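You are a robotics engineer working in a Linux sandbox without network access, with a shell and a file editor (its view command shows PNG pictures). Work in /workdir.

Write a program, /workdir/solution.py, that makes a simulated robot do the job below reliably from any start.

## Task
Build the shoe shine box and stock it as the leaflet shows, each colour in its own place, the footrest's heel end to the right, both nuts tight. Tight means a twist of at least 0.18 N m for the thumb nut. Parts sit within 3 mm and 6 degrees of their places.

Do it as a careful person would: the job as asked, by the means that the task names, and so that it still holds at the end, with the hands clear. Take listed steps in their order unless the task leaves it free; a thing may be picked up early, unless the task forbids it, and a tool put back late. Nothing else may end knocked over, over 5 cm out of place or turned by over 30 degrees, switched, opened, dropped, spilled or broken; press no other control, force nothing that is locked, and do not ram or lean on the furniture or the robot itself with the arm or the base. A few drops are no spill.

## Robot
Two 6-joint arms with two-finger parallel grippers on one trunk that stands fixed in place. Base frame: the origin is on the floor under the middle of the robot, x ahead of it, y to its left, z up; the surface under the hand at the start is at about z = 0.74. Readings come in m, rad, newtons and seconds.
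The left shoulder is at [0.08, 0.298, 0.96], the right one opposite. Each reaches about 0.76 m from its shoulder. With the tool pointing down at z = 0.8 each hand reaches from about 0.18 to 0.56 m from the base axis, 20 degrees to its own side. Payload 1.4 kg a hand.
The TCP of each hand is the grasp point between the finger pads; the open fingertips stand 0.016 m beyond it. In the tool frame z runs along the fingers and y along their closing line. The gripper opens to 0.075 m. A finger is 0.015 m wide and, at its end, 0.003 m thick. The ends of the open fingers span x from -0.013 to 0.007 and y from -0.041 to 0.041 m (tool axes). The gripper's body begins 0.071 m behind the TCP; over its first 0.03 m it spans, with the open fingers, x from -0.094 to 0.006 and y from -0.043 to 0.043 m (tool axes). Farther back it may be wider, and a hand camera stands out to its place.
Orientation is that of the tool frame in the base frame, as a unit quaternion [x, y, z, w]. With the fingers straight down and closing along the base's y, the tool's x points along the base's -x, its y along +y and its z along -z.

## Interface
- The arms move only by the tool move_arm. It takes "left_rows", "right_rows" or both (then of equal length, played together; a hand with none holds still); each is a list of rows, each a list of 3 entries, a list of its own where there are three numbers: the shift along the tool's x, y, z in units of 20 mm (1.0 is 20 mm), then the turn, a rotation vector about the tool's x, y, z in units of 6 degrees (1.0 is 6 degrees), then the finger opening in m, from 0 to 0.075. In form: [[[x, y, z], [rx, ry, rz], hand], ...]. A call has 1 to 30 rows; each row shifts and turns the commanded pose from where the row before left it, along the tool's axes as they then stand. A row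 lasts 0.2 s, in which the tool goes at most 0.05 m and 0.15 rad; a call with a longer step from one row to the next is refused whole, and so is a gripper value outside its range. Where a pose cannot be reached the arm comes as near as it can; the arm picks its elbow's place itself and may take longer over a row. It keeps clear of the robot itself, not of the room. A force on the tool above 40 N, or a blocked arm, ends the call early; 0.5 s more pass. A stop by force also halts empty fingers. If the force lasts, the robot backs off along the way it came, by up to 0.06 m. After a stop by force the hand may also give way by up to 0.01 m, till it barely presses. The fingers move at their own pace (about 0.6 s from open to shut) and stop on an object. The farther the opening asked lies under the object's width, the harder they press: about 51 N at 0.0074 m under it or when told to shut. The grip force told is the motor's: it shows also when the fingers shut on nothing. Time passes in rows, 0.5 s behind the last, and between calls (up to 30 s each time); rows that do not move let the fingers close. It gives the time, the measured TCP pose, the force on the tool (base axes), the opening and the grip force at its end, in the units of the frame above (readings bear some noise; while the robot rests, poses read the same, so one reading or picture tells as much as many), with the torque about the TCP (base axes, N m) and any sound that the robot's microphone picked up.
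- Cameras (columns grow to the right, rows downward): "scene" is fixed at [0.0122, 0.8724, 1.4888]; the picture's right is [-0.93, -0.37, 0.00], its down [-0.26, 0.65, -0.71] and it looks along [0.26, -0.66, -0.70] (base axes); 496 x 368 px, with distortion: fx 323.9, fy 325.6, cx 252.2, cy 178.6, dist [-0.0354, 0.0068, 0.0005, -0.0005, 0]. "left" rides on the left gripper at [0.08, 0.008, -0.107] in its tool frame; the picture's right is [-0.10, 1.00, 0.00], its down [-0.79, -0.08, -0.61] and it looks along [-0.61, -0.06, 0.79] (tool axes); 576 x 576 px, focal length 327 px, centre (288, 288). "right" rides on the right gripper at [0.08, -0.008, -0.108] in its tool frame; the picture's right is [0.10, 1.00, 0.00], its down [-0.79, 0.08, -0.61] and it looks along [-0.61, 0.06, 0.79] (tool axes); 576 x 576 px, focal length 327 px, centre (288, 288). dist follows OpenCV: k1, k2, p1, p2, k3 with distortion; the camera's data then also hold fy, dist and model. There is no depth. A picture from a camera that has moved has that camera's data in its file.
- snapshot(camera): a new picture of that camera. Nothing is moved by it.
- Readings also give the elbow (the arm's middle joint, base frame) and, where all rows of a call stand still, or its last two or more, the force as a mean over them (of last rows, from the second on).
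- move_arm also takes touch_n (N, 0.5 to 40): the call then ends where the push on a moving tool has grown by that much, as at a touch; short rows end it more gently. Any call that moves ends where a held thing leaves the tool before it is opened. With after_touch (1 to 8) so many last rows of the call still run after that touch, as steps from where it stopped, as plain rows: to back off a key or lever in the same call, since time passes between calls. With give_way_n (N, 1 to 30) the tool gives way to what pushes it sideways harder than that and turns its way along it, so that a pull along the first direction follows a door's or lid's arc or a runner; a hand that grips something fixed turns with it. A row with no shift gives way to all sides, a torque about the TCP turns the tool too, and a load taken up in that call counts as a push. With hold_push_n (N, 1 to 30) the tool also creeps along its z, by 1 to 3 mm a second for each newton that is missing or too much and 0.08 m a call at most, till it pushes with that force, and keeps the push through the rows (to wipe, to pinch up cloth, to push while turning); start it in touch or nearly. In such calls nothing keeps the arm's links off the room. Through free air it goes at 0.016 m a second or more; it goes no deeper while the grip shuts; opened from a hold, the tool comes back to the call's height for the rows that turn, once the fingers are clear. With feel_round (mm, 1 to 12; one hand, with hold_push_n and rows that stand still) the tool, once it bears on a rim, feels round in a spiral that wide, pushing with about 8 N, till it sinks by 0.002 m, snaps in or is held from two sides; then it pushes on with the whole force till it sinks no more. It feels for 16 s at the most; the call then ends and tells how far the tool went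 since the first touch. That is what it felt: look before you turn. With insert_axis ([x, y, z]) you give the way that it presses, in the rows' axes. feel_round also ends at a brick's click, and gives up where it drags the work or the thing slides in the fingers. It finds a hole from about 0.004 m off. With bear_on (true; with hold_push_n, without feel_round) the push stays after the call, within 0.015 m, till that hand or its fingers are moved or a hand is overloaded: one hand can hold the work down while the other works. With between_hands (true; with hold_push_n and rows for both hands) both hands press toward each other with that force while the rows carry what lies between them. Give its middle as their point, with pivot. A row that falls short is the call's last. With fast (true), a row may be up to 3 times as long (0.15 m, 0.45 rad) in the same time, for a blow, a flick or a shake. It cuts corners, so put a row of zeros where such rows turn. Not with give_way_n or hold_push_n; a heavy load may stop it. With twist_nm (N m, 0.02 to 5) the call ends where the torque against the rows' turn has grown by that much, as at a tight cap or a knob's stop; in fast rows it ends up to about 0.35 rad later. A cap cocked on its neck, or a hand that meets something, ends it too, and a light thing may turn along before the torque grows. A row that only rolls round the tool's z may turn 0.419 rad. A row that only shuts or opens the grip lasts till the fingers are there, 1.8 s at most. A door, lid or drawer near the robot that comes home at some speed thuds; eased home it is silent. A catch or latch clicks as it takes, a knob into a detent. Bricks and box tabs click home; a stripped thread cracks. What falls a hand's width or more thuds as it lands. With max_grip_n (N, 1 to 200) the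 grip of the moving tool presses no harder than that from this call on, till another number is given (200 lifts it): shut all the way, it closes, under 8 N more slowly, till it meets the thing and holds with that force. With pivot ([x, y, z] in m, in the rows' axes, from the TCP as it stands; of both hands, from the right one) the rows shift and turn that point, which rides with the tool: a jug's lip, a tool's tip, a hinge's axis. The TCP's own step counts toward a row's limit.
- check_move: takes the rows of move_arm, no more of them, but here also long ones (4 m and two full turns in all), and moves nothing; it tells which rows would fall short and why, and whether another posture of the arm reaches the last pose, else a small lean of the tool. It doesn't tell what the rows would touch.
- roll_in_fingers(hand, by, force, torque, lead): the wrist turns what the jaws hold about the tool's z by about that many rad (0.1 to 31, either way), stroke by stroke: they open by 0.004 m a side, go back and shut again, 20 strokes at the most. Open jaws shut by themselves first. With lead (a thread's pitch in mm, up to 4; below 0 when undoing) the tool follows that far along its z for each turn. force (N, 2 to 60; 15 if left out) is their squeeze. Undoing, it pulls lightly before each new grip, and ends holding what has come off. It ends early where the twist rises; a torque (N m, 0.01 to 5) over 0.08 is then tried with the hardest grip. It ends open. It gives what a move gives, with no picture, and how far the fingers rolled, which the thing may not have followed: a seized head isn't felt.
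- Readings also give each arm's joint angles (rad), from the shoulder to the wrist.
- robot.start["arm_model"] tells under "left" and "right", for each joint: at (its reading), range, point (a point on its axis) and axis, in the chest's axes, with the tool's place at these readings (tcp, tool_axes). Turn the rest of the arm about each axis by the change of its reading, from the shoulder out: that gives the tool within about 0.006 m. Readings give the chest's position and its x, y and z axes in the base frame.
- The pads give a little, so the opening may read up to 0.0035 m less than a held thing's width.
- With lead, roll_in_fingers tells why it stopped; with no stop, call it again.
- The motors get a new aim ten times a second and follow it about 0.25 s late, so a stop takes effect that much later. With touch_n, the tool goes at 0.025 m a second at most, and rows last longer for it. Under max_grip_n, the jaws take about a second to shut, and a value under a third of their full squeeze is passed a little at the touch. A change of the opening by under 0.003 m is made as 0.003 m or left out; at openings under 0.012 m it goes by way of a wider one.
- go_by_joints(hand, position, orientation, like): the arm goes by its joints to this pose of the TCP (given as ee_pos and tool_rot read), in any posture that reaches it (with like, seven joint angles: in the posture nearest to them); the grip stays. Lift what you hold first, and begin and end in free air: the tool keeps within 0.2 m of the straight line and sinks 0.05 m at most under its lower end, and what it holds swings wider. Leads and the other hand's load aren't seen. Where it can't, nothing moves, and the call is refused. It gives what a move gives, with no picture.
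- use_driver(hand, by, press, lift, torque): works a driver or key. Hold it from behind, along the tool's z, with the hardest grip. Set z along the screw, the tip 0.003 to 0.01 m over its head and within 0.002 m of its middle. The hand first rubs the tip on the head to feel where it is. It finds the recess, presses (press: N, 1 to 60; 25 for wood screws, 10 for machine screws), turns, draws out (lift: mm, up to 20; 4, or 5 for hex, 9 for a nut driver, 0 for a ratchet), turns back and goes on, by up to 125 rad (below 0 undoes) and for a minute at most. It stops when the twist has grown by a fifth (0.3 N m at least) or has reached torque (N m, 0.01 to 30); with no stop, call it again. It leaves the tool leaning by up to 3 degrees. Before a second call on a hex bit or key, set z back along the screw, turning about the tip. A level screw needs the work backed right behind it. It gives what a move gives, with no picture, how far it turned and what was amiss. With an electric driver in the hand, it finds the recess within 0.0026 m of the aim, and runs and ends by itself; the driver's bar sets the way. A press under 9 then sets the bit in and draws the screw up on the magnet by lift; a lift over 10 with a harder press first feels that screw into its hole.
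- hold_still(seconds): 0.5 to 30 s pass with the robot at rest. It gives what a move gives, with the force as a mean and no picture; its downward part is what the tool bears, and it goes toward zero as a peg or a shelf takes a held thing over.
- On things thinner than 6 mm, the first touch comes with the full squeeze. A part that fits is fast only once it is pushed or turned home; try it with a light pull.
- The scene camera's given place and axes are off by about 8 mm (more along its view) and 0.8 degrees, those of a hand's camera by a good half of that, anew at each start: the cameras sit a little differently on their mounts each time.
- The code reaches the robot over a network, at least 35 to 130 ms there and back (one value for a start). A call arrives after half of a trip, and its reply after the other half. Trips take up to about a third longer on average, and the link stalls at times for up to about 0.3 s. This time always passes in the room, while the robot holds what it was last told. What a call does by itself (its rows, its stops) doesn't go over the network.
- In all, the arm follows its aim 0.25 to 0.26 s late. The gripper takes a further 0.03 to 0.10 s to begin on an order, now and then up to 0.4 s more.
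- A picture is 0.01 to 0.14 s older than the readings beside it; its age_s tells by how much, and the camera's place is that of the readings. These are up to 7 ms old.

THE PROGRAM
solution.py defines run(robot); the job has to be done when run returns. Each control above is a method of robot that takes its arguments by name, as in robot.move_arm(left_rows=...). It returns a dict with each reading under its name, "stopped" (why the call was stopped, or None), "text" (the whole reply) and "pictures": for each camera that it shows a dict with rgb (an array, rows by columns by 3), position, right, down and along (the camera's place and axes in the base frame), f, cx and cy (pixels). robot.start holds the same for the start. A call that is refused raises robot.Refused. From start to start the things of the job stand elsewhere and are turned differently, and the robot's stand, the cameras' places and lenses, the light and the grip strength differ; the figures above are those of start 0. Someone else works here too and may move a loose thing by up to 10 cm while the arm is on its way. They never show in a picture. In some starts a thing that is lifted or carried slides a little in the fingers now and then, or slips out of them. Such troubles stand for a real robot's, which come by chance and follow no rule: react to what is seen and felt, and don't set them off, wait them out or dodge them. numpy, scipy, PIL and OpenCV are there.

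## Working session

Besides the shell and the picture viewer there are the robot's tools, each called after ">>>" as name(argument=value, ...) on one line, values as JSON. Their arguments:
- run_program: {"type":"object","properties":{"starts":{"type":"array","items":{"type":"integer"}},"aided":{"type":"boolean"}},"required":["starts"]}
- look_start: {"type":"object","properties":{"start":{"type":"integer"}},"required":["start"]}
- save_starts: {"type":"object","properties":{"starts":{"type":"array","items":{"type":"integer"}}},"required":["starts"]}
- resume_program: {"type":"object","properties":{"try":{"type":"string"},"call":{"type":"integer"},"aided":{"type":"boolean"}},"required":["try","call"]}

Start 0 reads:
clock: 0.0
left_ee_pos: [0.2784, 0.2784, 0.9671]
left_tool_rot: [0.001, 1.0, -0.005, 0.002]
left_force: [0.3, -0.3, -0.7]
left_torque: [0.02, 0.01, 0.01]
left_finger_gap: 0.075
left_finger_force: 0.1
left_joint angles: [0.077, -0.035, 0.0, 1.911, 1.262, 1.56, 0.075]
left_elbow: [0.071, 0.299, 1.2239]
right_ee_pos: [0.3139, -0.3533, 0.9641]
right_tool_rot: [0.002, 1.0, -0.006, -0.006]
right_force: [0.2, 0.4, -0.2]
right_torque: [0.01, 0.01, 0.01]
right_finger_gap: 0.075
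right_finger_force: 0.1
right_joint angles: [-0.171, 0.127, 0.0, 1.756, 1.269, 1.585, -0.168]
right_elbow: [0.1129, -0.3089, 1.2222]
chest position: [0.0, -0.0001, 0.96]
chest axes: [[1.0, 0.0, 0.0], [0.0, 1.0, 0.0], [0.0, 0.0, 1.0]]
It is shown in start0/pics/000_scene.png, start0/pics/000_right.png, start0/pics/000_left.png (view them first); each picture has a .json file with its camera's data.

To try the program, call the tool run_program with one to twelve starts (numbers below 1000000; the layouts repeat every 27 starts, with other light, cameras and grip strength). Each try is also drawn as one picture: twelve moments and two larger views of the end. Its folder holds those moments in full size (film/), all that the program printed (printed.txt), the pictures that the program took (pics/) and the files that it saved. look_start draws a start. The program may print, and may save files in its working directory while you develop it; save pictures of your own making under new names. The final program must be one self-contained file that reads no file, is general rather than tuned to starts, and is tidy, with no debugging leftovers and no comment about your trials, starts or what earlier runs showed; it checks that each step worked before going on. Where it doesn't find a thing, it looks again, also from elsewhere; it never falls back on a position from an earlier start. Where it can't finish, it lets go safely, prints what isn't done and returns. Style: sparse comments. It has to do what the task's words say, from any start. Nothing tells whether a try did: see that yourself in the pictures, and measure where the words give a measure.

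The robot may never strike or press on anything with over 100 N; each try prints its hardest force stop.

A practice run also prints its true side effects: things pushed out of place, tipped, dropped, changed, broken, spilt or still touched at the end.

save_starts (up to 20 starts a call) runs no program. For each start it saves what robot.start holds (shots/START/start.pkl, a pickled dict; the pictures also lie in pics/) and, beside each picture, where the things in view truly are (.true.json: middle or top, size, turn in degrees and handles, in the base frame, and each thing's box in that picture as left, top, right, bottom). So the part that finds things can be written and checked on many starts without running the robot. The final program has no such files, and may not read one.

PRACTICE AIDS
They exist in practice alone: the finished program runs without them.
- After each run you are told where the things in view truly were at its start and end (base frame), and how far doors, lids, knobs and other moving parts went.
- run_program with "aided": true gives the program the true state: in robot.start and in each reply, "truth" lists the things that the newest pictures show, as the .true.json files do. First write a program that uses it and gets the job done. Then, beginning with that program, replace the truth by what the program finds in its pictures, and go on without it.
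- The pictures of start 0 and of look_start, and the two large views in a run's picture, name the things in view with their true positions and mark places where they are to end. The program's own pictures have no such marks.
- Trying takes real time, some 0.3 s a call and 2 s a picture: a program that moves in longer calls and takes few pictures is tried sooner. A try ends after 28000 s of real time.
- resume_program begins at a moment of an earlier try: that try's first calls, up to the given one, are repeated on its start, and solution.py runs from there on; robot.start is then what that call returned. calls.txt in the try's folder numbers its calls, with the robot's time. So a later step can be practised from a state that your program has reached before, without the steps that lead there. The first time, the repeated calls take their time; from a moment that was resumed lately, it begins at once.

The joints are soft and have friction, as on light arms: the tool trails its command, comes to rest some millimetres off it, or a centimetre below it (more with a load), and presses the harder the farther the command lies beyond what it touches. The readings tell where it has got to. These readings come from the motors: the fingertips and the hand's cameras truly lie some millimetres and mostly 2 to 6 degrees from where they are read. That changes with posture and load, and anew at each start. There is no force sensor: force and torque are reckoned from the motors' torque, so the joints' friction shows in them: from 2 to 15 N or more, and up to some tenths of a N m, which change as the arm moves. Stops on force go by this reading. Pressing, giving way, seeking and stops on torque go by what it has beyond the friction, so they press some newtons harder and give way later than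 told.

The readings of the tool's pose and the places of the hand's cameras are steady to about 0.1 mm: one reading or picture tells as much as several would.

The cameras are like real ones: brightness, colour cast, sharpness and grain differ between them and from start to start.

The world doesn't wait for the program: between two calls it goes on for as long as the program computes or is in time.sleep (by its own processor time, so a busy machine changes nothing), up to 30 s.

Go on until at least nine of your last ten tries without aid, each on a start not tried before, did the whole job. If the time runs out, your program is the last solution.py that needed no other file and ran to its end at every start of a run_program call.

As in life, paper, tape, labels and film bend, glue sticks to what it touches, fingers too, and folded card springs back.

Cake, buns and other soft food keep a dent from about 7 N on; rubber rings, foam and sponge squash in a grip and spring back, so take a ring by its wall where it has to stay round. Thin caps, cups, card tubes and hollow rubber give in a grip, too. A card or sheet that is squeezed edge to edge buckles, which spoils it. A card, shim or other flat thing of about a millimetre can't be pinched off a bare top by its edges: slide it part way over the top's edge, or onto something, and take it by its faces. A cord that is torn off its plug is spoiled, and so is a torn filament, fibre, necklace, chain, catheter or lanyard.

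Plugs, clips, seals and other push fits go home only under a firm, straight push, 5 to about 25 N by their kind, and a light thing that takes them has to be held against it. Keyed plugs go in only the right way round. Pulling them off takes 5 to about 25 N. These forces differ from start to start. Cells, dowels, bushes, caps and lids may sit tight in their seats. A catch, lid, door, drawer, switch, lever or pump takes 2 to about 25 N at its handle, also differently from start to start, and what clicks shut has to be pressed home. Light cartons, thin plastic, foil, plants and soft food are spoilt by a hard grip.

```bash
cd /workdir; ls -laR . | head -50; nproc; free -g; python3 -V; pip list 2>/dev/null
```

```text
.:
total 16
drwxr-xr-x  4 agent agent 4096 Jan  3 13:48 .
drwxr-xr-x 22 root  root  4096 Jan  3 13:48 ..
drwxr-xr-x  2 agent agent 4096 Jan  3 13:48 pics
drwxr-xr-x  3 agent agent 4096 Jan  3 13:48 start0

./pics:
total 8
drwxr-xr-x 2 agent agent 4096 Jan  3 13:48 .
drwxr-xr-x 4 agent agent 4096 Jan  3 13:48 ..

./start0:
total 12
drwxr-xr-x 3 agent agent 4096 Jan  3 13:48 .
drwxr-xr-x 4 agent agent 4096 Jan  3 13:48 ..
drwxr-xr-x 2 agent agent 4096 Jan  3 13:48 pics

./start0/pics:
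total 1228
drwxr-xr-x 2 agent agent   4096 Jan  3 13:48 .
drwxr-xr-x 3 agent agent   4096 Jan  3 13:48 ..
-rw-r--r-- 1 agent agent    199 Jan  1  1970 000_left.json
-rw-r--r-- 1 agent agent 521644 Jan  1  1970 000_left.png
-rw-r--r-- 1 agent agent    200 Jan  1  1970 000_right.json
-rw-r--r-- 1 agent agent 403152 Jan  1  1970 000_right.png
-rw-r--r-- 1 agent agent    277 Jan  1  1970 000_scene.json
-rw-r--r-- 1 agent agent 306276 Jan  1  1970 000_scene.png
2
               total        used        free      shared  buff/cache   available
Mem:               3           0           3           0           0           3
Swap:              0           0           0
Python 3.13.15
```

View /workdir/start0/pics/000_scene.png

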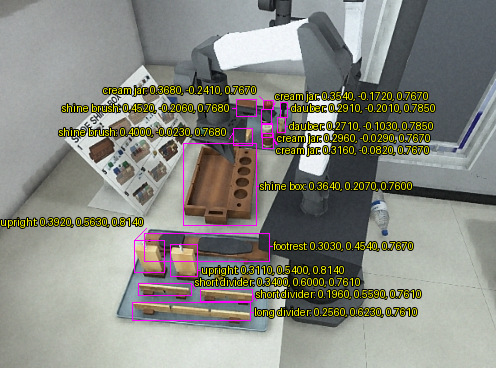

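View /workdir/start0/pics/000_right.png

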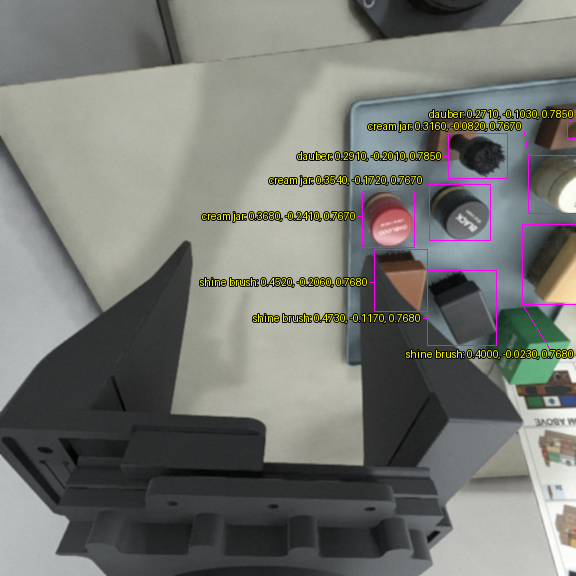

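View /workdir/start0/pics/000_left.png

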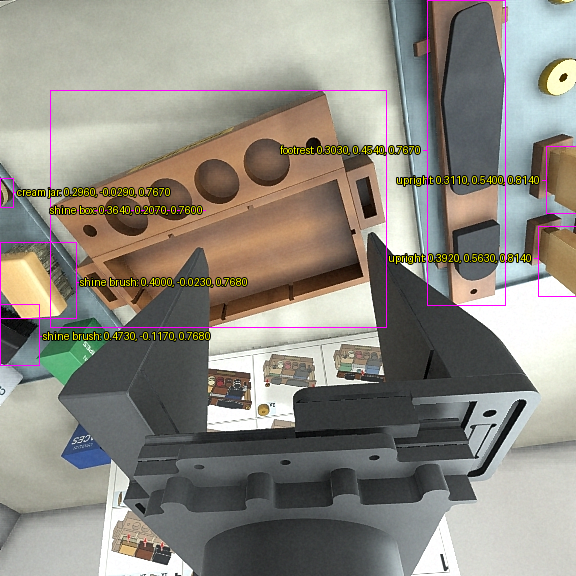

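>>> save_starts(starts=[0,1,2,3,4,5,6,7,8,9,10,11,12,13,14,15,16,17,18,19])

```text
shots/0: start.pkl, pics/000_scene.true.json, pics/000_right.true.json, pics/000_left.true.json
shots/1: start.pkl, pics/000_scene.true.json, pics/000_right.true.json, pics/000_left.true.json
shots/2: start.pkl, pics/000_scene.true.json, pics/000_right.true.json, pics/000_left.true.json
shots/3: start.pkl, pics/000_scene.true.json, pics/000_right.true.json, pics/000_left.true.json
shots/4: start.pkl, pics/000_scene.true.json, pics/000_right.true.json, pics/000_left.true.json
shots/5: start.pkl, pics/000_scene.true.json, pics/000_right.true.json, pics/000_left.true.json
shots/6: start.pkl, pics/000_scene.true.json, pics/000_right.true.json, pics/000_left.true.json
shots/7: start.pkl, pics/000_scene.true.json, pics/000_right.true.json, pics/000_left.true.json
shots/8: start.pkl, pics/000_scene.true.json, pics/000_right.true.json, pics/000_left.true.json
shots/9: start.pkl, pics/000_scene.true.json, pics/000_right.true.json, pics/000_left.true.json
shots/10: start.pkl, pics/000_scene.true.json, pics/000_right.true.json, pics/000_left.true.json
shots/11: start.pkl, pics/000_scene.true.json, pics/000_right.true.json, pics/000_left.true.json
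shots/12: start.pkl, pics/000_scene.true.json, pics/000_right.true.json, pics/000_left.true.json
shots/13: start.pkl, pics/000_scene.true.json, pics/000_right.true.json, pics/000_left.true.json
shots/14: start.pkl, pics/000_scene.true.json, pics/000_right.true.json, pics/000_left.true.json
shots/15: start.pkl, pics/000_scene.true.json, pics/000_right.true.json, pics/000_left.true.json
shots/16: start.pkl, pics/000_scene.true.json, pics/000_right.true.json, pics/000_left.true.json
shots/17: start.pkl, pics/000_scene.true.json, pics/000_right.true.json, pics/000_left.true.json
shots/18: start.pkl, pics/000_scene.true.json, pics/000_right.true.json, pics/000_left.true.json
shots/19: start.pkl, pics/000_scene.true.json, pics/000_right.true.json, pics/000_left.true.json
```

```bash
cd /workdir; ls -R shots/0; cat shots/0/pics/000_scene.true.json; echo; cat shots/0/pics/000_left.true.json; echo;  cat shots/0/pics/000_right.true.json; python3 -c "
import pickle
s=pickle.load(open('shots/0/start.pkl','rb'))
for k,v in s.items():
    if k=='pictures':
        for c,p in v.items(): print(c,{a:(b if a!='rgb' else b.shape) for a,b in p.items()})
    else: print(k,':',v)
"
```

```text
shots/0:
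pics
start.pkl

shots/0/pics:
000_left.json
000_left.png
000_left.true.json
000_right.json
000_right.png
000_right.true.json
000_scene.json
000_scene.png
000_scene.true.json
{"time_s": 0.0, "things": [{"name": "shine box", "centre": [0.364, 0.207, 0.76], "size": [0.332, 0.194, 0.04], "yaw": -73.0, "tilt": 0, "foot_top_z": [0.74, 0.78], "box": [183, 143, 256, 225]}, {"name": "long divider", "centre": [0.256, 0.623, 0.761], "size": [0.269, 0.005, 0.031], "yaw": -164.0, "tilt": 0, "foot_top_z": [0.746, 0.777], "box": [132, 302, 250, 320]}, {"name": "short divider", "centre": [0.196, 0.559, 0.761], "size": [0.005, 0.123, 0.031], "yaw": -74.0, "tilt": 0, "foot_top_z": [0.746, 0.777], "box": [200, 289, 252, 301]}, {"name": "upright", "centre": [0.311, 0.54, 0.814], "size": [0.016, 0.05, 0.137], "yaw": -74.0, "tilt": 0, "foot_top_z": [0.746, 0.883], "box": [170, 244, 197, 276]}, {"name": "short divider", "centre": [0.34, 0.6, 0.761], "size": [0.005, 0.123, 0.031], "yaw": -74.0, "tilt": 0, "foot_top_z": [0.746, 0.777], "box": [138, 283, 191, 295]}, {"name": "upright", "centre": [0.392, 0.563, 0.814], "size": [0.016, 0.05, 0.137], "yaw": -74.0, "tilt": 0, "foot_top_z": [0.746, 0.883], "box": [134, 240, 164, 272]}, {"name": "footrest", "centre": [0.303, 0.454, 0.767], "size": [0.336, 0.05, 0.026], "yaw": 16.0, "tilt": 0, "foot_top_z": [0.754, 0.78], "box": [144, 233, 269, 261]}, {"name": "cream jar", "centre": [0.354, -0.172, 0.767], "size": [0.04, 0.04, 0.046], "yaw": -118.0, "tilt": 0, "foot_top_z": [0.744, 0.79], "box": [261, 109, 271, 124]}, {"name": "cream jar", "centre": [0.296, -0.029, 0.767], "size": [0.04, 0.04, 0.046], "yaw": 8.0, "tilt": 0, "foot_top_z": [0.744, 0.79], "box": [262, 133, 273, 148]}, {"name": "cream jar", "centre": [0.368, -0.241, 0.767], "size": [0.04, 0.04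, 0.046], "yaw": -68.0, "tilt": 0, "foot_top_z": [0.744, 0.79], "box": [263, 100, 273, 109]}, {"name": "cream jar", "centre": [0.316, -0.082, 0.767], "size": [0.04, 0.04, 0.046], "yaw": -162.0, "tilt": 0, "foot_top_z": [0.744, 0.79], "box": [261, 123, 272, 137]}, {"name": "dauber", "centre": [0.291, -0.201, 0.785], "size": [0.024, 0.024, 0.078], "yaw": 102.0, "tilt": 0, "foot_top_z": [0.746, 0.824], "box": [280, 102, 287, 117]}, {"name": "dauber", "centre": [0.271, -0.103, 0.785], "size": [0.024, 0.024, 0.078], "yaw": 102.0, "tilt": 0, "foot_top_z": [0.746, 0.824], "box": [277, 117, 285, 132]}, {"name": "shine brush", "centre": [0.473, -0.117, 0.768], "size": [0.078, 0.048, 0.048], "yaw": 40.0, "tilt": 0, "foot_top_z": [0.744, 0.792]}, {"name": "shine brush", "centre": [0.452, -0.206, 0.768], "size": [0.078, 0.048, 0.048], "yaw": 12.0, "tilt": 0, "foot_top_z": [0.744, 0.792], "box": [236, 99, 256, 116]}, {"name": "shine brush", "centre": [0.4, -0.023, 0.768], "size": [0.078, 0.048, 0.048], "yaw": 2.0, "tilt": 0, "foot_top_z": [0.744, 0.792], "box": [233, 128, 252, 145]}]}
{"time_s": 0.0, "things": [{"name": "shine box", "centre": [0.364, 0.207, 0.76], "size": [0.332, 0.194, 0.04], "yaw": -73.0, "tilt": 0, "foot_top_z": [0.74, 0.78], "box": [50, 90, 386, 327]}, {"name": "long divider", "centre": [0.256, 0.623, 0.761], "size": [0.269, 0.005, 0.031], "yaw": -164.0, "tilt": 0, "foot_top_z": [0.746, 0.777]}, {"name": "short divider", "centre": [0.196, 0.559, 0.761], "size": [0.005, 0.123, 0.031], "yaw": -74.0, "tilt": 0, "foot_top_z": [0.746, 0.777]}, {"name": "upright", "centre": [0.311, 0.54, 0.814], "size": [0.016, 0.05, 0.137], "yaw": -74.0, "tilt": 0, "foot_top_z": [0.746, 0.883], "box": [546, 146, 576, 213]}, {"name": "short divider", "centre": [0.34, 0.6, 0.761], "size":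 [0.005, 0.123, 0.031], "yaw": -74.0, "tilt": 0, "foot_top_z": [0.746, 0.777]}, {"name": "upright", "centre": [0.392, 0.563, 0.814], "size": [0.016, 0.05, 0.137], "yaw": -74.0, "tilt": 0, "foot_top_z": [0.746, 0.883], "box": [538, 226, 576, 296]}, {"name": "footrest", "centre": [0.303, 0.454, 0.767], "size": [0.336, 0.05, 0.026], "yaw": 16.0, "tilt": 0, "foot_top_z": [0.754, 0.78], "box": [427, 0, 505, 305]}, {"name": "cream jar", "centre": [0.354, -0.172, 0.767], "size": [0.04, 0.04, 0.046], "yaw": -118.0, "tilt": 0, "foot_top_z": [0.744, 0.79]}, {"name": "cream jar", "centre": [0.296, -0.029, 0.767], "size": [0.04, 0.04, 0.046], "yaw": 8.0, "tilt": 0, "foot_top_z": [0.744, 0.79], "box": [0, 178, 13, 207]}, {"name": "cream jar", "centre": [0.368, -0.241, 0.767], "size": [0.04, 0.04, 0.046], "yaw": -68.0, "tilt": 0, "foot_top_z": [0.744, 0.79]}, {"name": "cream jar", "centre": [0.316, -0.082, 0.767], "size": [0.04, 0.04, 0.046], "yaw": -162.0, "tilt": 0, "foot_top_z": [0.744, 0.79]}, {"name": "dauber", "centre": [0.291, -0.201, 0.785], "size": [0.024, 0.024, 0.078], "yaw": 102.0, "tilt": 0, "foot_top_z": [0.746, 0.824]}, {"name": "dauber", "centre": [0.271, -0.103, 0.785], "size": [0.024, 0.024, 0.078], "yaw": 102.0, "tilt": 0, "foot_top_z": [0.746, 0.824]}, {"name": "shine brush", "centre": [0.473, -0.117, 0.768], "size": [0.078, 0.048, 0.048], "yaw": 40.0, "tilt": 0, "foot_top_z": [0.744, 0.792], "box": [0, 304, 39, 365]}, {"name": "shine brush", "centre": [0.452, -0.206, 0.768], "size": [0.078, 0.048, 0.048], "yaw": 12.0, "tilt": 0, "foot_top_z": [0.744, 0.792]}, {"name": "shine brush", "centre": [0.4, -0.023, 0.768], "size": [0.078, 0.048, 0.048], "yaw": 2.0, "tilt": 0, "foot_top_z": [0.744, 0.792], "box": [0, 242, 76, 318]}]}
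{"time_s": 0.0, "things": [{"name": "shine box", "centre": [0.364, 0.207, 0.76], "size": [0.332, 0.194, 0.04], "yaw": -73.0, "tilt": 0, "foot_top_z": [0.74, 0.78]}, {"name": "long divider", "centre": [0.256, 0.623, 0.761], "size": [0.269, 0.005, 0.031], "yaw": -164.0, "tilt": 0, "foot_top_z": [0.746, 0.777]}, {"name": "short divider", "centre": [0.196, 0.559, 0.761], "size": [0.005, 0.123, 0.031], "yaw": -74.0, "tilt": 0, "foot_top_z": [0.746, 0.777]}, {"name": "upright", "centre": [0.311, 0.54, 0.814], "size": [0.016, 0.05, 0.137], "yaw": -74.0, "tilt": 0, "foot_top_z": [0.746, 0.883]}, {"name": "short divider", "centre": [0.34, 0.6, 0.761], "size": [0.005, 0.123, 0.031], "yaw": -74.0, "tilt": 0, "foot_top_z": [0.746, 0.777]}, {"name": "upright", "centre": [0.392, 0.563, 0.814], "size": [0.016, 0.05, 0.137], "yaw": -74.0, "tilt": 0, "foot_top_z": [0.746, 0.883]}, {"name": "footrest", "centre": [0.303, 0.454, 0.767], "size": [0.336, 0.05, 0.026], "yaw": 16.0, "tilt": 0, "foot_top_z": [0.754, 0.78]}, {"name": "cream jar", "centre": [0.354, -0.172, 0.767], "size": [0.04, 0.04, 0.046], "yaw": -118.0, "tilt": 0, "foot_top_z": [0.744, 0.79], "box": [429, 184, 490, 240]}, {"name": "cream jar", "centre": [0.296, -0.029, 0.767], "size": [0.04, 0.04, 0.046], "yaw": 8.0, "tilt": 0, "foot_top_z": [0.744, 0.79]}, {"name": "cream jar", "centre": [0.368, -0.241, 0.767], "size": [0.04, 0.04, 0.046], "yaw": -68.0, "tilt": 0, "foot_top_z": [0.744, 0.79], "box": [362, 191, 414, 247]}, {"name": "cream jar", "centre": [0.316, -0.082, 0.767], "size": [0.04, 0.04, 0.046], "yaw": -162.0, "tilt": 0, "foot_top_z": [0.744, 0.79], "box": [528, 155, 576, 213]}, {"name": "dauber", "centre": [0.291, -0.201, 0.785], "size": [0.024, 0.024, 0.078], "yaw": 102.0, "tilt": 0, "foot_top_z": [0.746, 0.824],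 "box": [448, 133, 507, 178]}, {"name": "dauber", "centre": [0.271, -0.103, 0.785], "size": [0.024, 0.024, 0.078], "yaw": 102.0, "tilt": 0, "foot_top_z": [0.746, 0.824], "box": [567, 121, 576, 138]}, {"name": "shine brush", "centre": [0.473, -0.117, 0.768], "size": [0.078, 0.048, 0.048], "yaw": 40.0, "tilt": 0, "foot_top_z": [0.744, 0.792], "box": [427, 270, 496, 345]}, {"name": "shine brush", "centre": [0.452, -0.206, 0.768], "size": [0.078, 0.048, 0.048], "yaw": 12.0, "tilt": 0, "foot_top_z": [0.744, 0.792], "box": [374, 249, 427, 311]}, {"name": "shine brush", "centre": [0.4, -0.023, 0.768], "size": [0.078, 0.048, 0.048], "yaw": 2.0, "tilt": 0, "foot_top_z": [0.744, 0.792], "box": [522, 224, 576, 304]}]}stopped : None
text : clock: 0.0
left_ee_pos: [0.2784, 0.2784, 0.9671]
left_tool_rot: [0.001, 1.0, -0.005, 0.002]
left_force: [0.3, -0.3, -0.7]
left_torque: [0.02, 0.01, 0.01]
left_finger_gap: 0.075
left_finger_force: 0.1
left_joint angles: [0.077, -0.035, 0.0, 1.911, 1.262, 1.56, 0.075]
left_elbow: [0.071, 0.299, 1.2239]
right_ee_pos: [0.3139, -0.3533, 0.9641]
right_tool_rot: [0.002, 1.0, -0.006, -0.006]
right_force: [0.2, 0.4, -0.2]
right_torque: [0.01, 0.01, 0.01]
right_finger_gap: 0.075
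right_finger_force: 0.1
right_joint angles: [-0.171, 0.127, 0.0, 1.756, 1.269, 1.585, -0.168]
right_elbow: [0.1129, -0.3089, 1.2222]
chest position: [0.0, -0.0001, 0.96]
chest axes: [[1.0, 0.0, 0.0], [0.0, 1.0, 0.0], [0.0, 0.0, 1.0]]
clock : 0.0
left_ee_pos : [0.2784, 0.2784, 0.9671]
left_tool_rot : [0.001, 1.0, -0.005, 0.002]
left_force : [0.3, -0.3, -0.7]
left_torque : [0.02, 0.01, 0.01]
left_finger_gap : 0.075
left_finger_force : 0.1
left_joint angles : [0.077, -0.035, 0.0, 1.911, 1.262, 1.56, 0.075]
left_elbow : [0.071, 0.299, 1.2239]
right_ee_pos : [0.3139, -0.3533, 0.9641]
right_tool_rot : [0.002, 1.0, -0.006, -0.006]
right_force : [0.2, 0.4, -0.2]
right_torque : [0.01, 0.01, 0.01]
right_finger_gap : 0.075
right_finger_force : 0.1
right_joint angles : [-0.171, 0.127, 0.0, 1.756, 1.269, 1.585, -0.168]
right_elbow : [0.1129, -0.3089, 1.2222]
chest position : [0.0, -0.0001, 0.96]
chest axes : [[1.0, 0.0, 0.0], [0.0, 1.0, 0.0], [0.0, 0.0, 1.0]]
scene {'position': array([0.0122, 0.8724, 1.4888]), 'right': array([-0.9308, -0.3654,  0.    ]), 'down': array([-0.2559,  0.6518, -0.7139]), 'along': array([ 0.2609, -0.6645, -0.7002]), 'f': 323.9, 'cx': 252.2, 'cy': 178.6, 'fy': 325.6, 'dist': array([-0.0354,  0.0068,  0.0005, -0.0005,  0.    ]), 'model': 'radial', 'age_s': 0.08, 'rgb': (368, 496, 3)}
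right {'position': array([ 0.2352, -0.3597,  1.0718]), 'right': array([-0.0959,  0.9953, -0.0122]), 'down': array([0.7929, 0.0838, 0.6036]), 'along': array([ 0.6019,  0.0482, -0.7972]), 'f': 327.0, 'cx': 288.0, 'cy': 288.0, 'age_s': 0.106, 'rgb': (576, 576, 3)}
left {'position': array([0.1985, 0.2875, 1.0738]), 'right': array([ 0.0966,  0.9953, -0.0108]), 'down': array([ 0.7834, -0.0694,  0.6177]), 'along': array([ 0.614 , -0.0681, -0.7864]), 'f': 327.0, 'cx': 288.0, 'cy': 288.0, 'age_s': 0.089, 'rgb': (576, 576, 3)}
arm_model : {'left': {'at': [0.07627, -0.03543, 0.0, 1.91096, 1.26135, 1.56085, 0.07505], 'range': [[-2.58309, 3.01942], [-1.53589, 2.05949], [0.0, 0.0], [0.03491, 3.05433], [-1.53589, 1.53589], [0.03491, 3.10669], [-2.05949, 2.05949]], 'point': [[0.06, 0.3, -0.0409], [0.0799, 0.2985, 0.0], [0.0799, 0.2985, 0.0], [0.0706, 0.2992, 0.2638], [0.3216, 0.28, 0.2476], [0.3613, 0.277, 0.1738], [0.3221, 0.2796, 0.1383]], 'axis': [[0.0, 0.0, -1.0], [0.0762, 0.9971, 0.0], [0.0, 0.0, 0.0], [0.0762, 0.9971, 0.0], [0.0762, 0.9971, 0.0], [0.9971, -0.0762, 0.0047], [-0.004, 0.0102, 0.9999]], 'slides': [False, False, False, False, False, False, False], 'tcp': [0.2786, 0.2783, 0.0071], 'tool_axes': [[-1.0, 0.0012, -0.004], [0.0013, 0.9999, -0.0102], [0.004, -0.0102, -0.9999]]}, 'right': {'at': [-0.17034, 0.12689, 0.0, 1.75545, 1.26868, 1.58441, -0.16668], 'range': [[-2.58309, 3.01942], [-1.53589, 2.05949], [0.0, 0.0], [0.03491, 3.05433], [-1.53589, 1.53589], [0.03491, 3.10669], [-2.05949, 2.05949]], 'point': [[0.06, -0.3, -0.0409], [0.0797, -0.3034, 0.0], [0.0797, -0.3034, 0.0], [0.1126, -0.309, 0.2619], [0.3606, -0.3517, 0.2439], [0.3988, -0.3583, 0.1695], [0.3595, -0.352, 0.1346]], 'axis': [[0.0, 0.0, 1.0], [0.1696, 0.9855, 0.0], [0.0, 0.0, 0.0], [0.1696, 0.9855, 0.0], [0.1696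, 0.9855, 0.0], [-0.9855, 0.1696, 0.0094], [-0.0115, -0.0118, -0.9999]], 'slides': [False, False, False, False, False, False, False], 'tcp': [0.314, -0.3534, 0.0041], 'tool_axes': [[-0.9999, 0.0037, 0.0115], [0.0035, 0.9999, -0.0118], [-0.0115, -0.0118, -0.9999]]}}
```

```bash
cd /workdir; mkdir -p tmp; cat > mont.py <<'E'
import sys, cv2, numpy as np
def mont(files, out, cols=3, scale=1.0):
    ims=[cv2.imread(f) if isinstance(f,str) else f for f in files]
    ims=[cv2.resize(i,None,fx=scale,fy=scale,interpolation=cv2.INTER_CUBIC if scale>1 else cv2.INTER_AREA) for i in ims]
    h=max(i.shape[0] for i in ims); w=max(i.shape[1] for i in ims)
    rows=(len(ims)+cols-1)//cols
    M=np.zeros((rows*h,cols*w,3),np.uint8)
    for k,i in enumerate(ims):
        M[(k//cols)*h:(k//cols)*h+i.shape[0],(k%cols)*w:(k%cols)*w+i.shape[1]]=i
    cv2.imwrite(out,M)
if __name__=='__main__':
    mont(sys.argv[4:],sys.argv[1],int(sys.argv[2]),float(sys.argv[3]))
E
python3 mont.py tmp/a.png 4 1 shots/{0,1,2,3,4,5,6,7,8,9,10,11}/pics/000_scene.png; python3 mont.py tmp/b.png 1 3 shots/0/pics/000_scene.png
```

```text
(no output)
```

View /workdir/tmp/a.png

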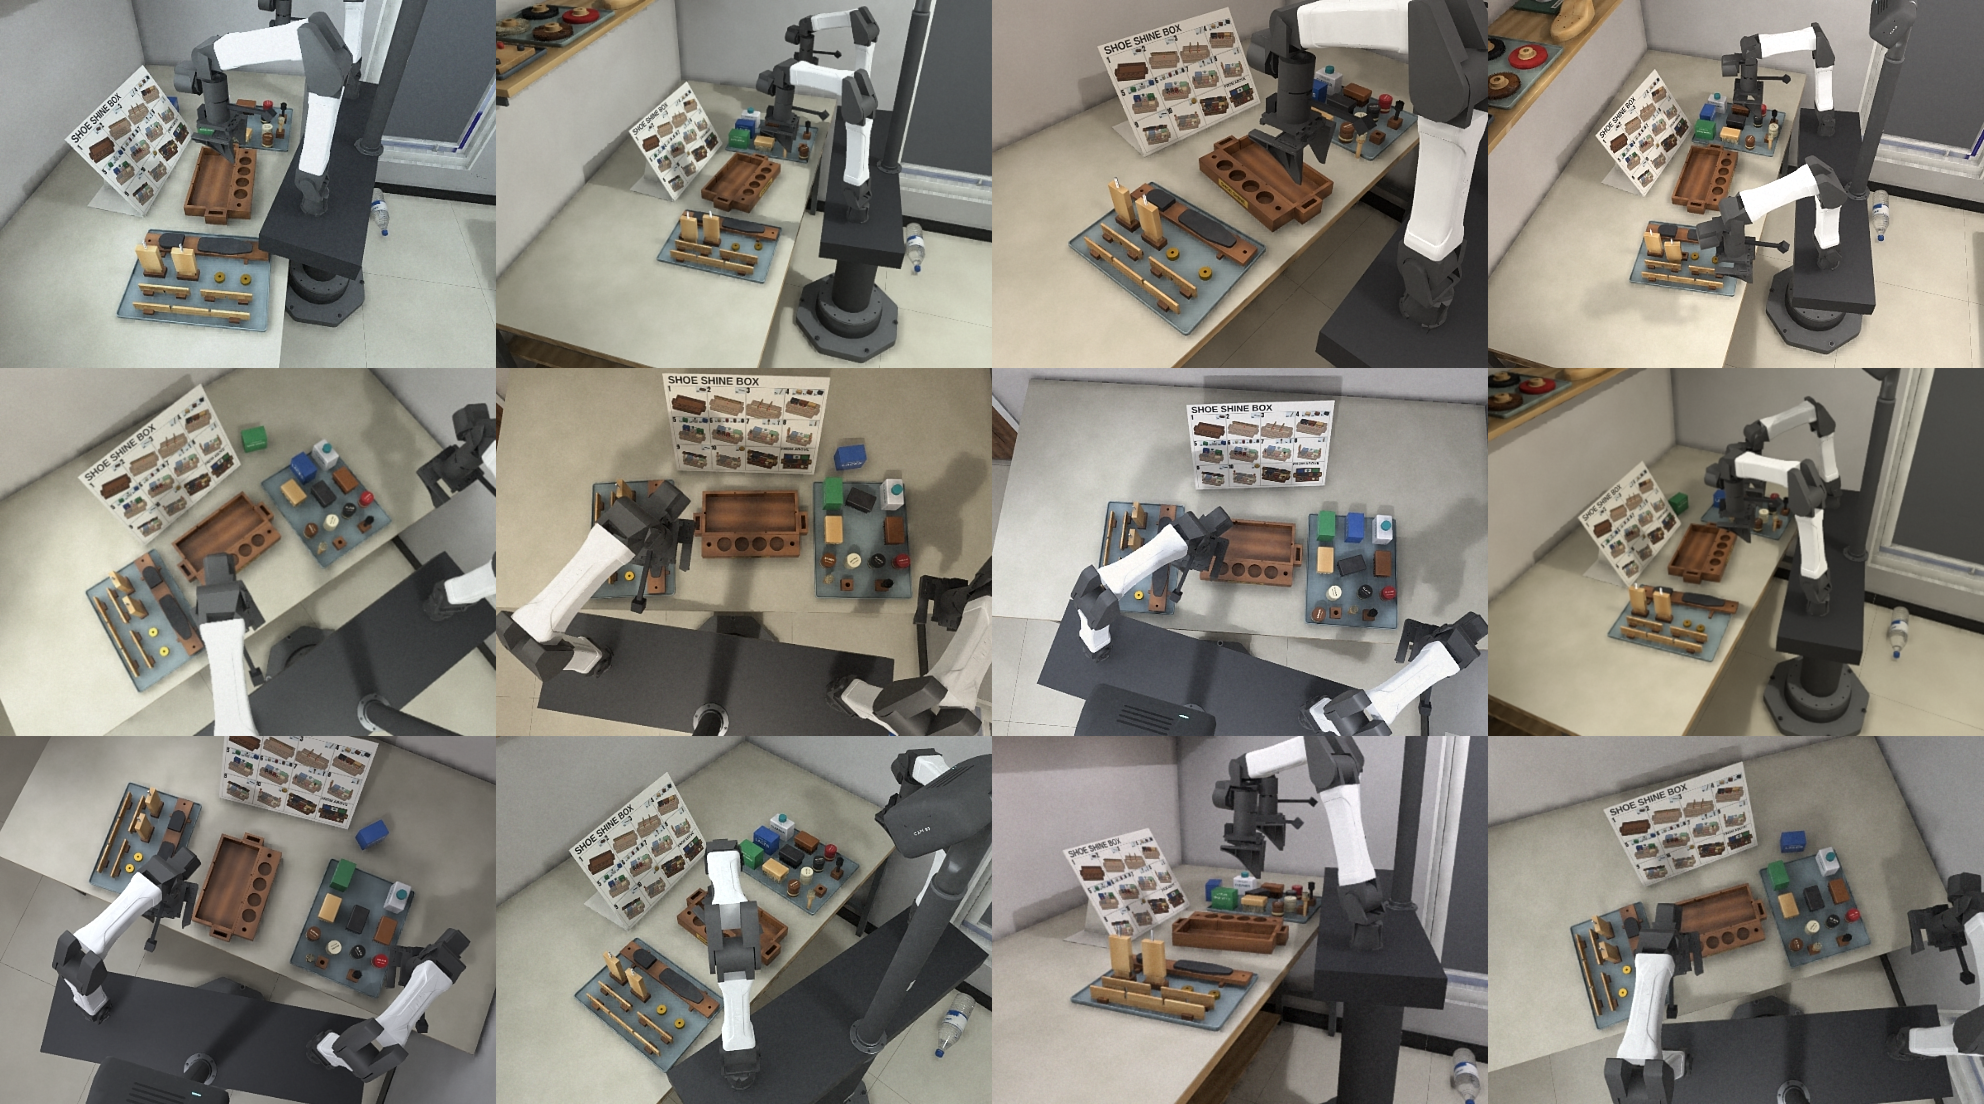

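View /workdir/tmp/b.png

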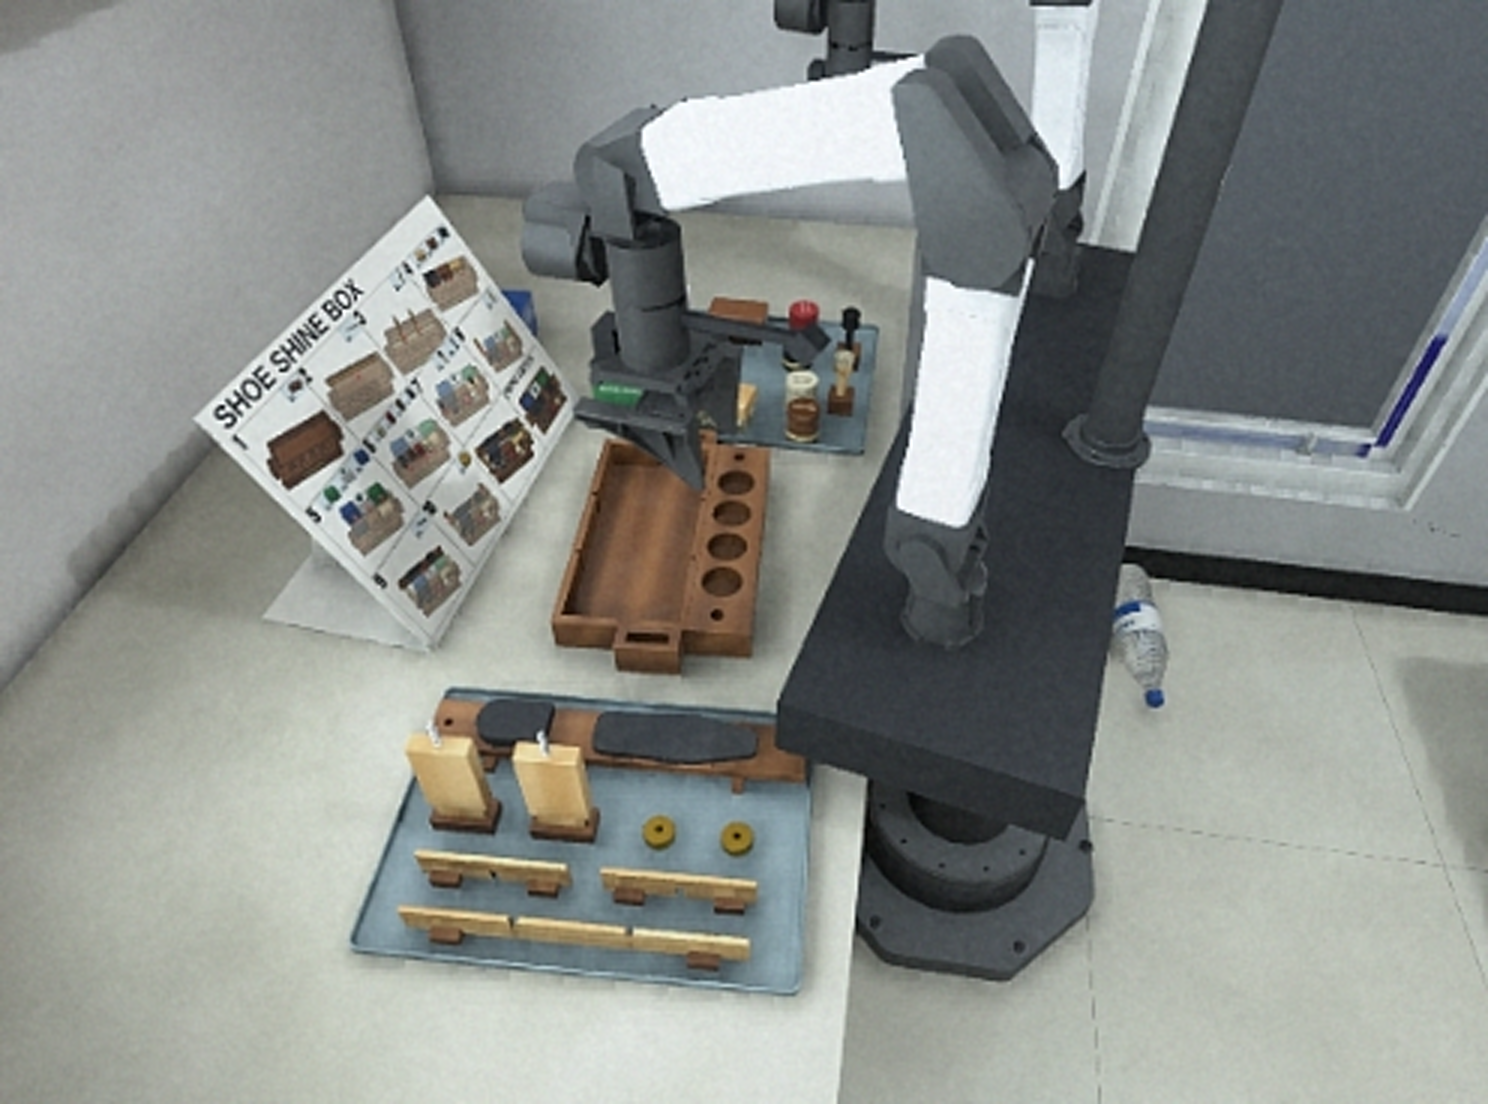

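>>> save_starts(starts=[20,21,22,23,24,25,26,27,28,29,30,31,32,33,34,35,36,37,38,39])

```text
shots/20: start.pkl, pics/000_scene.true.json, pics/000_right.true.json, pics/000_left.true.json
shots/21: start.pkl, pics/000_scene.true.json, pics/000_right.true.json, pics/000_left.true.json
shots/22: start.pkl, pics/000_scene.true.json, pics/000_right.true.json, pics/000_left.true.json
shots/23: start.pkl, pics/000_scene.true.json, pics/000_right.true.json, pics/000_left.true.json
shots/24: start.pkl, pics/000_scene.true.json, pics/000_right.true.json, pics/000_left.true.json
shots/25: start.pkl, pics/000_scene.true.json, pics/000_right.true.json, pics/000_left.true.json
shots/26: start.pkl, pics/000_scene.true.json, pics/000_right.true.json, pics/000_left.true.json
shots/27: start.pkl, pics/000_scene.true.json, pics/000_right.true.json, pics/000_left.true.json
shots/28: start.pkl, pics/000_scene.true.json, pics/000_right.true.json, pics/000_left.true.json
shots/29: start.pkl, pics/000_scene.true.json, pics/000_right.true.json, pics/000_left.true.json
shots/30: start.pkl, pics/000_scene.true.json, pics/000_right.true.json, pics/000_left.true.json
shots/31: start.pkl, pics/000_scene.true.json, pics/000_right.true.json, pics/000_left.true.json
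shots/32: start.pkl, pics/000_scene.true.json, pics/000_right.true.json, pics/000_left.true.json
shots/33: start.pkl, pics/000_scene.true.json, pics/000_right.true.json, pics/000_left.true.json
shots/34: start.pkl, pics/000_scene.true.json, pics/000_right.true.json, pics/000_left.true.json
shots/35: start.pkl, pics/000_scene.true.json, pics/000_right.true.json, pics/000_left.true.json
shots/36: start.pkl, pics/000_scene.true.json, pics/000_right.true.json, pics/000_left.true.json
shots/37: start.pkl, pics/000_scene.true.json, pics/000_right.true.json, pics/000_left.true.json
shots/38: start.pkl, pics/000_scene.true.json, pics/000_right.true.json, pics/000_left.true.json
shots/39: start.pkl, pics/000_scene.true.json, pics/000_right.true.json, pics/000_left.true.json
```

```bash
cd /workdir; python3 mont.py tmp/a.png 4 1 shots/{12,13,14,15,16,17,18,19,20,21,22,23,24,25,26,27}/pics/000_scene.png; python3 - <<'E'
import json,pickle,collections
names=collections.Counter()
for s in range(40):
    T={}
    for c in ['scene','left','right']:
        t=json.load(open(f'shots/{s}/pics/000_{c}.true.json'))['things']
        for x in t:
            T[(x['name'],tuple(x['centre']))]=x
    st=pickle.load(open(f'shots/{s}/start.pkl','rb'))
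    o=[]
    for (n,c),x in T.items():
        names[(n,tuple(x['size']))]+=1
        if n in('shine box','footrest','long divider'): o.append(f"{n[:5]} {c} {x['yaw']}")
    print(s,len(T),' | '.join(o), st['left_ee_pos'], st['right_ee_pos'])
for k,v in sorted(names.items()): print(k,v)
E
```

```text
0 16 shine (0.364, 0.207, 0.76) -73.0 | long  (0.256, 0.623, 0.761) -164.0 | footr (0.303, 0.454, 0.767) 16.0 [0.2784, 0.2784, 0.9671] [0.3139, -0.3533, 0.9641]
1 16 shine (0.479, 0.06, 0.76) -105.0 | long  (0.484, 0.488, 0.761) 176.0 | footr (0.472, 0.314, 0.767) -4.0 [0.2927, 0.1602, 1.0156] [0.2787, -0.4382, 0.9651]
2 16 shine (0.516, 0.12, 0.76) 170.0 | long  (0.537, 0.518, 0.761) -177.0 | footr (0.547, 0.343, 0.767) 3.0 [0.321, 0.2341, 0.9681] [0.2879, -0.429, 0.9659]
3 16 shine (0.508, -0.094, 0.76) -95.0 | long  (0.517, 0.359, 0.761) 178.0 | footr (0.51, 0.184, 0.767) -2.0 [0.2903, 0.4185, 0.9657] [0.3204, -0.2302, 1.013]
4 16 shine (0.567, 0.048, 0.76) -86.0 | long  (0.512, 0.472, 0.761) 179.0 | footr (0.509, 0.297, 0.767) -1.0 [0.2874, 0.1707, 1.0293] [0.2733, -0.4485, 1.0008]
5 16 shine (0.482, -0.023, 0.76) -81.0 | long  (0.379, 0.417, 0.761) -169.0 | footr (0.412, 0.245, 0.767) 11.0 [0.2982, 0.1447, 1.0201] [0.2546, -0.4747, 0.9708]
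6 16 shine (0.465, -0.005, 0.76) -78.0 | long  (0.334, 0.414, 0.761) -167.0 | footr (0.374, 0.244, 0.767) 13.0 [0.3195, 0.0916, 0.9682] [0.249, -0.4811, 1.0181]
7 16 shine (0.506, -0.013, 0.76) -90.0 | long  (0.517, 0.439, 0.761) 176.0 | footr (0.486, 0.251, 0.767) 0.0 [0.2974, 0.1511, 1.0039] [0.31, -0.1145, 0.9675]
8 16 shine (0.481, 0.002, 0.76) -8.0 | long  (0.584, 0.408, 0.761) 172.0 | footr (0.56, 0.235, 0.767) -8.0 [0.3057, 0.1315, 0.9685] [0.2527, -0.4745, 0.9666]
9 16 shine (0.469, 0.035, 0.76) -168.0 | long  (0.377, 0.453, 0.761) -163.0 | footr (0.427, 0.285, 0.767) 17.0 [0.3102, 0.1256, 0.9686] [0.273, -0.4513, 0.9908]
10 16 shine (0.419, 0.004, 0.76) -3.0 | long  (0.506, 0.442, 0.761) 170.0 | footr (0.477, 0.269, 0.767) -10.0 [0.3199, 0.1003, 0.968] [0.2913, -0.1617, 0.9895]
11 16 shine (0.465, 0.189, 0.76) -78.0 | long  (0.326, 0.599, 0.761) -163.0 | footr (0.378, 0.432, 0.767) 17.0 [0.2849, 0.2714, 0.967] [0.3068, -0.3814, 0.964]
12 16 shine (0.445, -0.11, 0.76) -100.0 | long  (0.518, 0.308, 0.761) 165.0 | footr (0.474, 0.138, 0.767) -15.0 [0.2723, 0.0316, 0.9687] [0.2864, -0.271, 0.9672]
13 16 shine (0.464, -0.005, 0.76) -91.0 | long  (0.334, 0.413, 0.761) -171.0 | footr (0.36, 0.24, 0.767) 9.0 [0.2616, 0.0766, 1.0162] [0.2485, -0.4797, 0.965]
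14 16 shine (0.595, -0.071, 0.76) -96.0 | long  (0.55, 0.397, 0.761) -176.0 | footr (0.547, 0.21, 0.767) 2.0 [0.2826, 0.4323, 1.0051] [0.3426, -0.1948, 0.9667]
15 16 shine (0.481, -0.014, 0.76) 166.0 | long  (0.524, 0.428, 0.761) 178.0 | footr (0.518, 0.253, 0.767) -2.0 [0.3151, 0.107, 0.969] [0.3458, -0.1919, 0.9682]
16 16 shine (0.504, 0.017, 0.76) -94.0 | long  (0.476, 0.451, 0.761) -180.0 | footr (0.477, 0.276, 0.767) 0.0 [0.2592, 0.0826, 1.0213] [0.2627, -0.4602, 0.9658]
17 16 shine (0.474, 0.046, 0.76) -84.0 | long  (0.371, 0.489, 0.761) -169.0 | footr (0.405, 0.318, 0.767) 11.0 [0.2846, 0.1742, 0.9963] [0.2753, -0.4471, 1.0149]
18 16 shine (0.42, 0.033, 0.76) -175.0 | long  (0.437, 0.406, 0.761) 175.0 | footr (0.421, 0.232, 0.767) -5.0 [0.2603, 0.075, 1.0099] [0.2497, -0.4755, 0.9667]
19 16 shine (0.419, -0.089, 0.76) 24.0 | long  (0.465, 0.359, 0.761) 173.0 | footr (0.444, 0.185, 0.767) -7.0 [0.2711, 0.0403, 0.9698] [0.2855, -0.2753, 0.9681]
20 16 shine (0.563, 0.105, 0.76) -72.0 | long  (0.44, 0.529, 0.761) -169.0 | footr (0.474, 0.357, 0.767) 11.0 [0.2811, 0.1812, 1.0261] [0.2807, -0.4355, 0.9651]
21 16 shine (0.47, -0.027, 0.76) 1.0 | long  (0.546, 0.398, 0.761) 165.0 | footr (0.5, 0.229, 0.767) -15.0 [0.2818, 0.4375, 1.0037] [0.3432, -0.1937, 0.968]
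22 16 shine (0.398, 0.024, 0.76) 25.0 | long  (0.325, 0.429, 0.761) -171.0 | footr (0.353, 0.256, 0.767) 9.0 [0.2973, 0.1552, 0.9687] [0.2597, -0.4679, 0.967]
23 16 shine (0.508, -0.136, 0.76) -105.0 | long  (0.541, 0.3, 0.761) 169.0 | footr (0.508, 0.128, 0.767) -11.0 [0.3006, 0.3964, 0.9672] [0.274, -0.2835, 0.967]
24 16 shine (0.502, 0.121, 0.76) -85.0 | long  (0.363, 0.545, 0.761) -167.0 | footr (0.462, 0.402, 0.765) 14.0 [0.3428, 0.272, 0.9676] [0.2904, -0.4156, 0.9645]
25 16 shine (0.48, -0.15, 0.76) 20.0 | long  (0.592, 0.269, 0.761) 162.0 | footr (0.556, 0.129, 0.767) -17.0 [0.3036, 0.3843, 0.9672] [0.1931, -0.5225, 0.9672]
26 16 shine (0.47, -0.138, 0.76) 80.0 | long  (0.536, 0.306, 0.761) 175.0 | footr (0.523, 0.132, 0.767) -5.0 [0.3029, 0.3948, 0.9659] [0.2048, -0.5236, 0.9677]
27 16 shine (0.364, 0.207, 0.76) -73.0 | long  (0.256, 0.623, 0.761) -164.0 | footr (0.303, 0.454, 0.767) 16.0 [0.3058, 0.3501, 0.9673] [0.3158, -0.353, 0.9648]
28 16 shine (0.479, 0.06, 0.76) -105.0 | long  (0.484, 0.488, 0.761) 176.0 | footr (0.472, 0.314, 0.767) -4.0 [0.3564, 0.2435, 0.9682] [0.28, -0.4391, 0.9974]
29 16 shine (0.516, 0.12, 0.76) 170.0 | long  (0.537, 0.518, 0.761) -177.0 | footr (0.547, 0.343, 0.767) 3.0 [0.3541, 0.2773, 0.9676] [0.2877, -0.4289, 0.9658]
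30 16 shine (0.508, -0.094, 0.76) -95.0 | long  (0.517, 0.359, 0.761) 178.0 | footr (0.51, 0.184, 0.767) -2.0 [0.272, 0.0357, 0.9686] [0.2847, -0.1747, 1.0]
31 16 shine (0.567, 0.048, 0.76) -86.0 | long  (0.512, 0.472, 0.761) 179.0 | footr (0.509, 0.297, 0.767) -1.0 [0.3486, 0.19, 0.9676] [0.2736, -0.4488, 1.0174]
32 16 shine (0.482, -0.023, 0.76) -81.0 | long  (0.379, 0.417, 0.761) -169.0 | footr (0.412, 0.245, 0.767) 11.0 [0.2482, 0.1106, 1.0206] [0.2528, -0.4719, 1.0109]
33 16 shine (0.465, -0.005, 0.76) -78.0 | long  (0.334, 0.414, 0.761) -167.0 | footr (0.374, 0.244, 0.767) 13.0 [0.2622, 0.0812, 1.0063] [0.2492, -0.4816, 0.9662]
34 16 shine (0.506, -0.014, 0.76) -90.0 | long  (0.517, 0.439, 0.761) 176.0 | footr (0.486, 0.251, 0.767) 0.0 [0.2674, 0.4559, 1.0134] [0.2542, -0.0946, 0.9986]
35 16 shine (0.481, 0.002, 0.76) -8.0 | long  (0.584, 0.408, 0.761) 172.0 | footr (0.56, 0.235, 0.767) -8.0 [0.314, 0.1092, 0.9686] [0.2534, -0.4753, 0.9665]
36 16 shine (0.469, 0.035, 0.76) -168.0 | long  (0.377, 0.453, 0.761) -163.0 | footr (0.427, 0.285, 0.767) 17.0 [0.2963, 0.1532, 0.9685] [0.2732, -0.4499, 1.0189]
37 16 shine (0.419, 0.004, 0.76) -3.0 | long  (0.506, 0.442, 0.761) 170.0 | footr (0.477, 0.269, 0.767) -10.0 [0.2659, 0.4577, 0.9877] [0.3012, -0.1419, 1.0231]
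38 16 shine (0.465, 0.189, 0.76) -78.0 | long  (0.326, 0.599, 0.761) -163.0 | footr (0.378, 0.432, 0.767) 17.0 [0.279, 0.312, 0.9662] [0.3057, -0.3795, 0.9642]
39 16 shine (0.445, -0.11, 0.76) -100.0 | long  (0.518, 0.308, 0.761) 165.0 | footr (0.474, 0.138, 0.767) -15.0 [0.2723, 0.0308, 0.9687] [0.3145, -0.295, 0.9672]
('cream jar', (0.04, 0.04, 0.046)) 160
('dauber', (0.024, 0.024, 0.078)) 78
('footrest', (0.336, 0.05, 0.026)) 40
('lace box', (0.078, 0.048, 0.064)) 4
('long divider', (0.269, 0.005, 0.031)) 40
('shine box', (0.332, 0.194, 0.04)) 40
('shine brush', (0.078, 0.048, 0.048)) 119
('short divider', (0.005, 0.123, 0.031)) 79
('upright', (0.016, 0.05, 0.137)) 80
```

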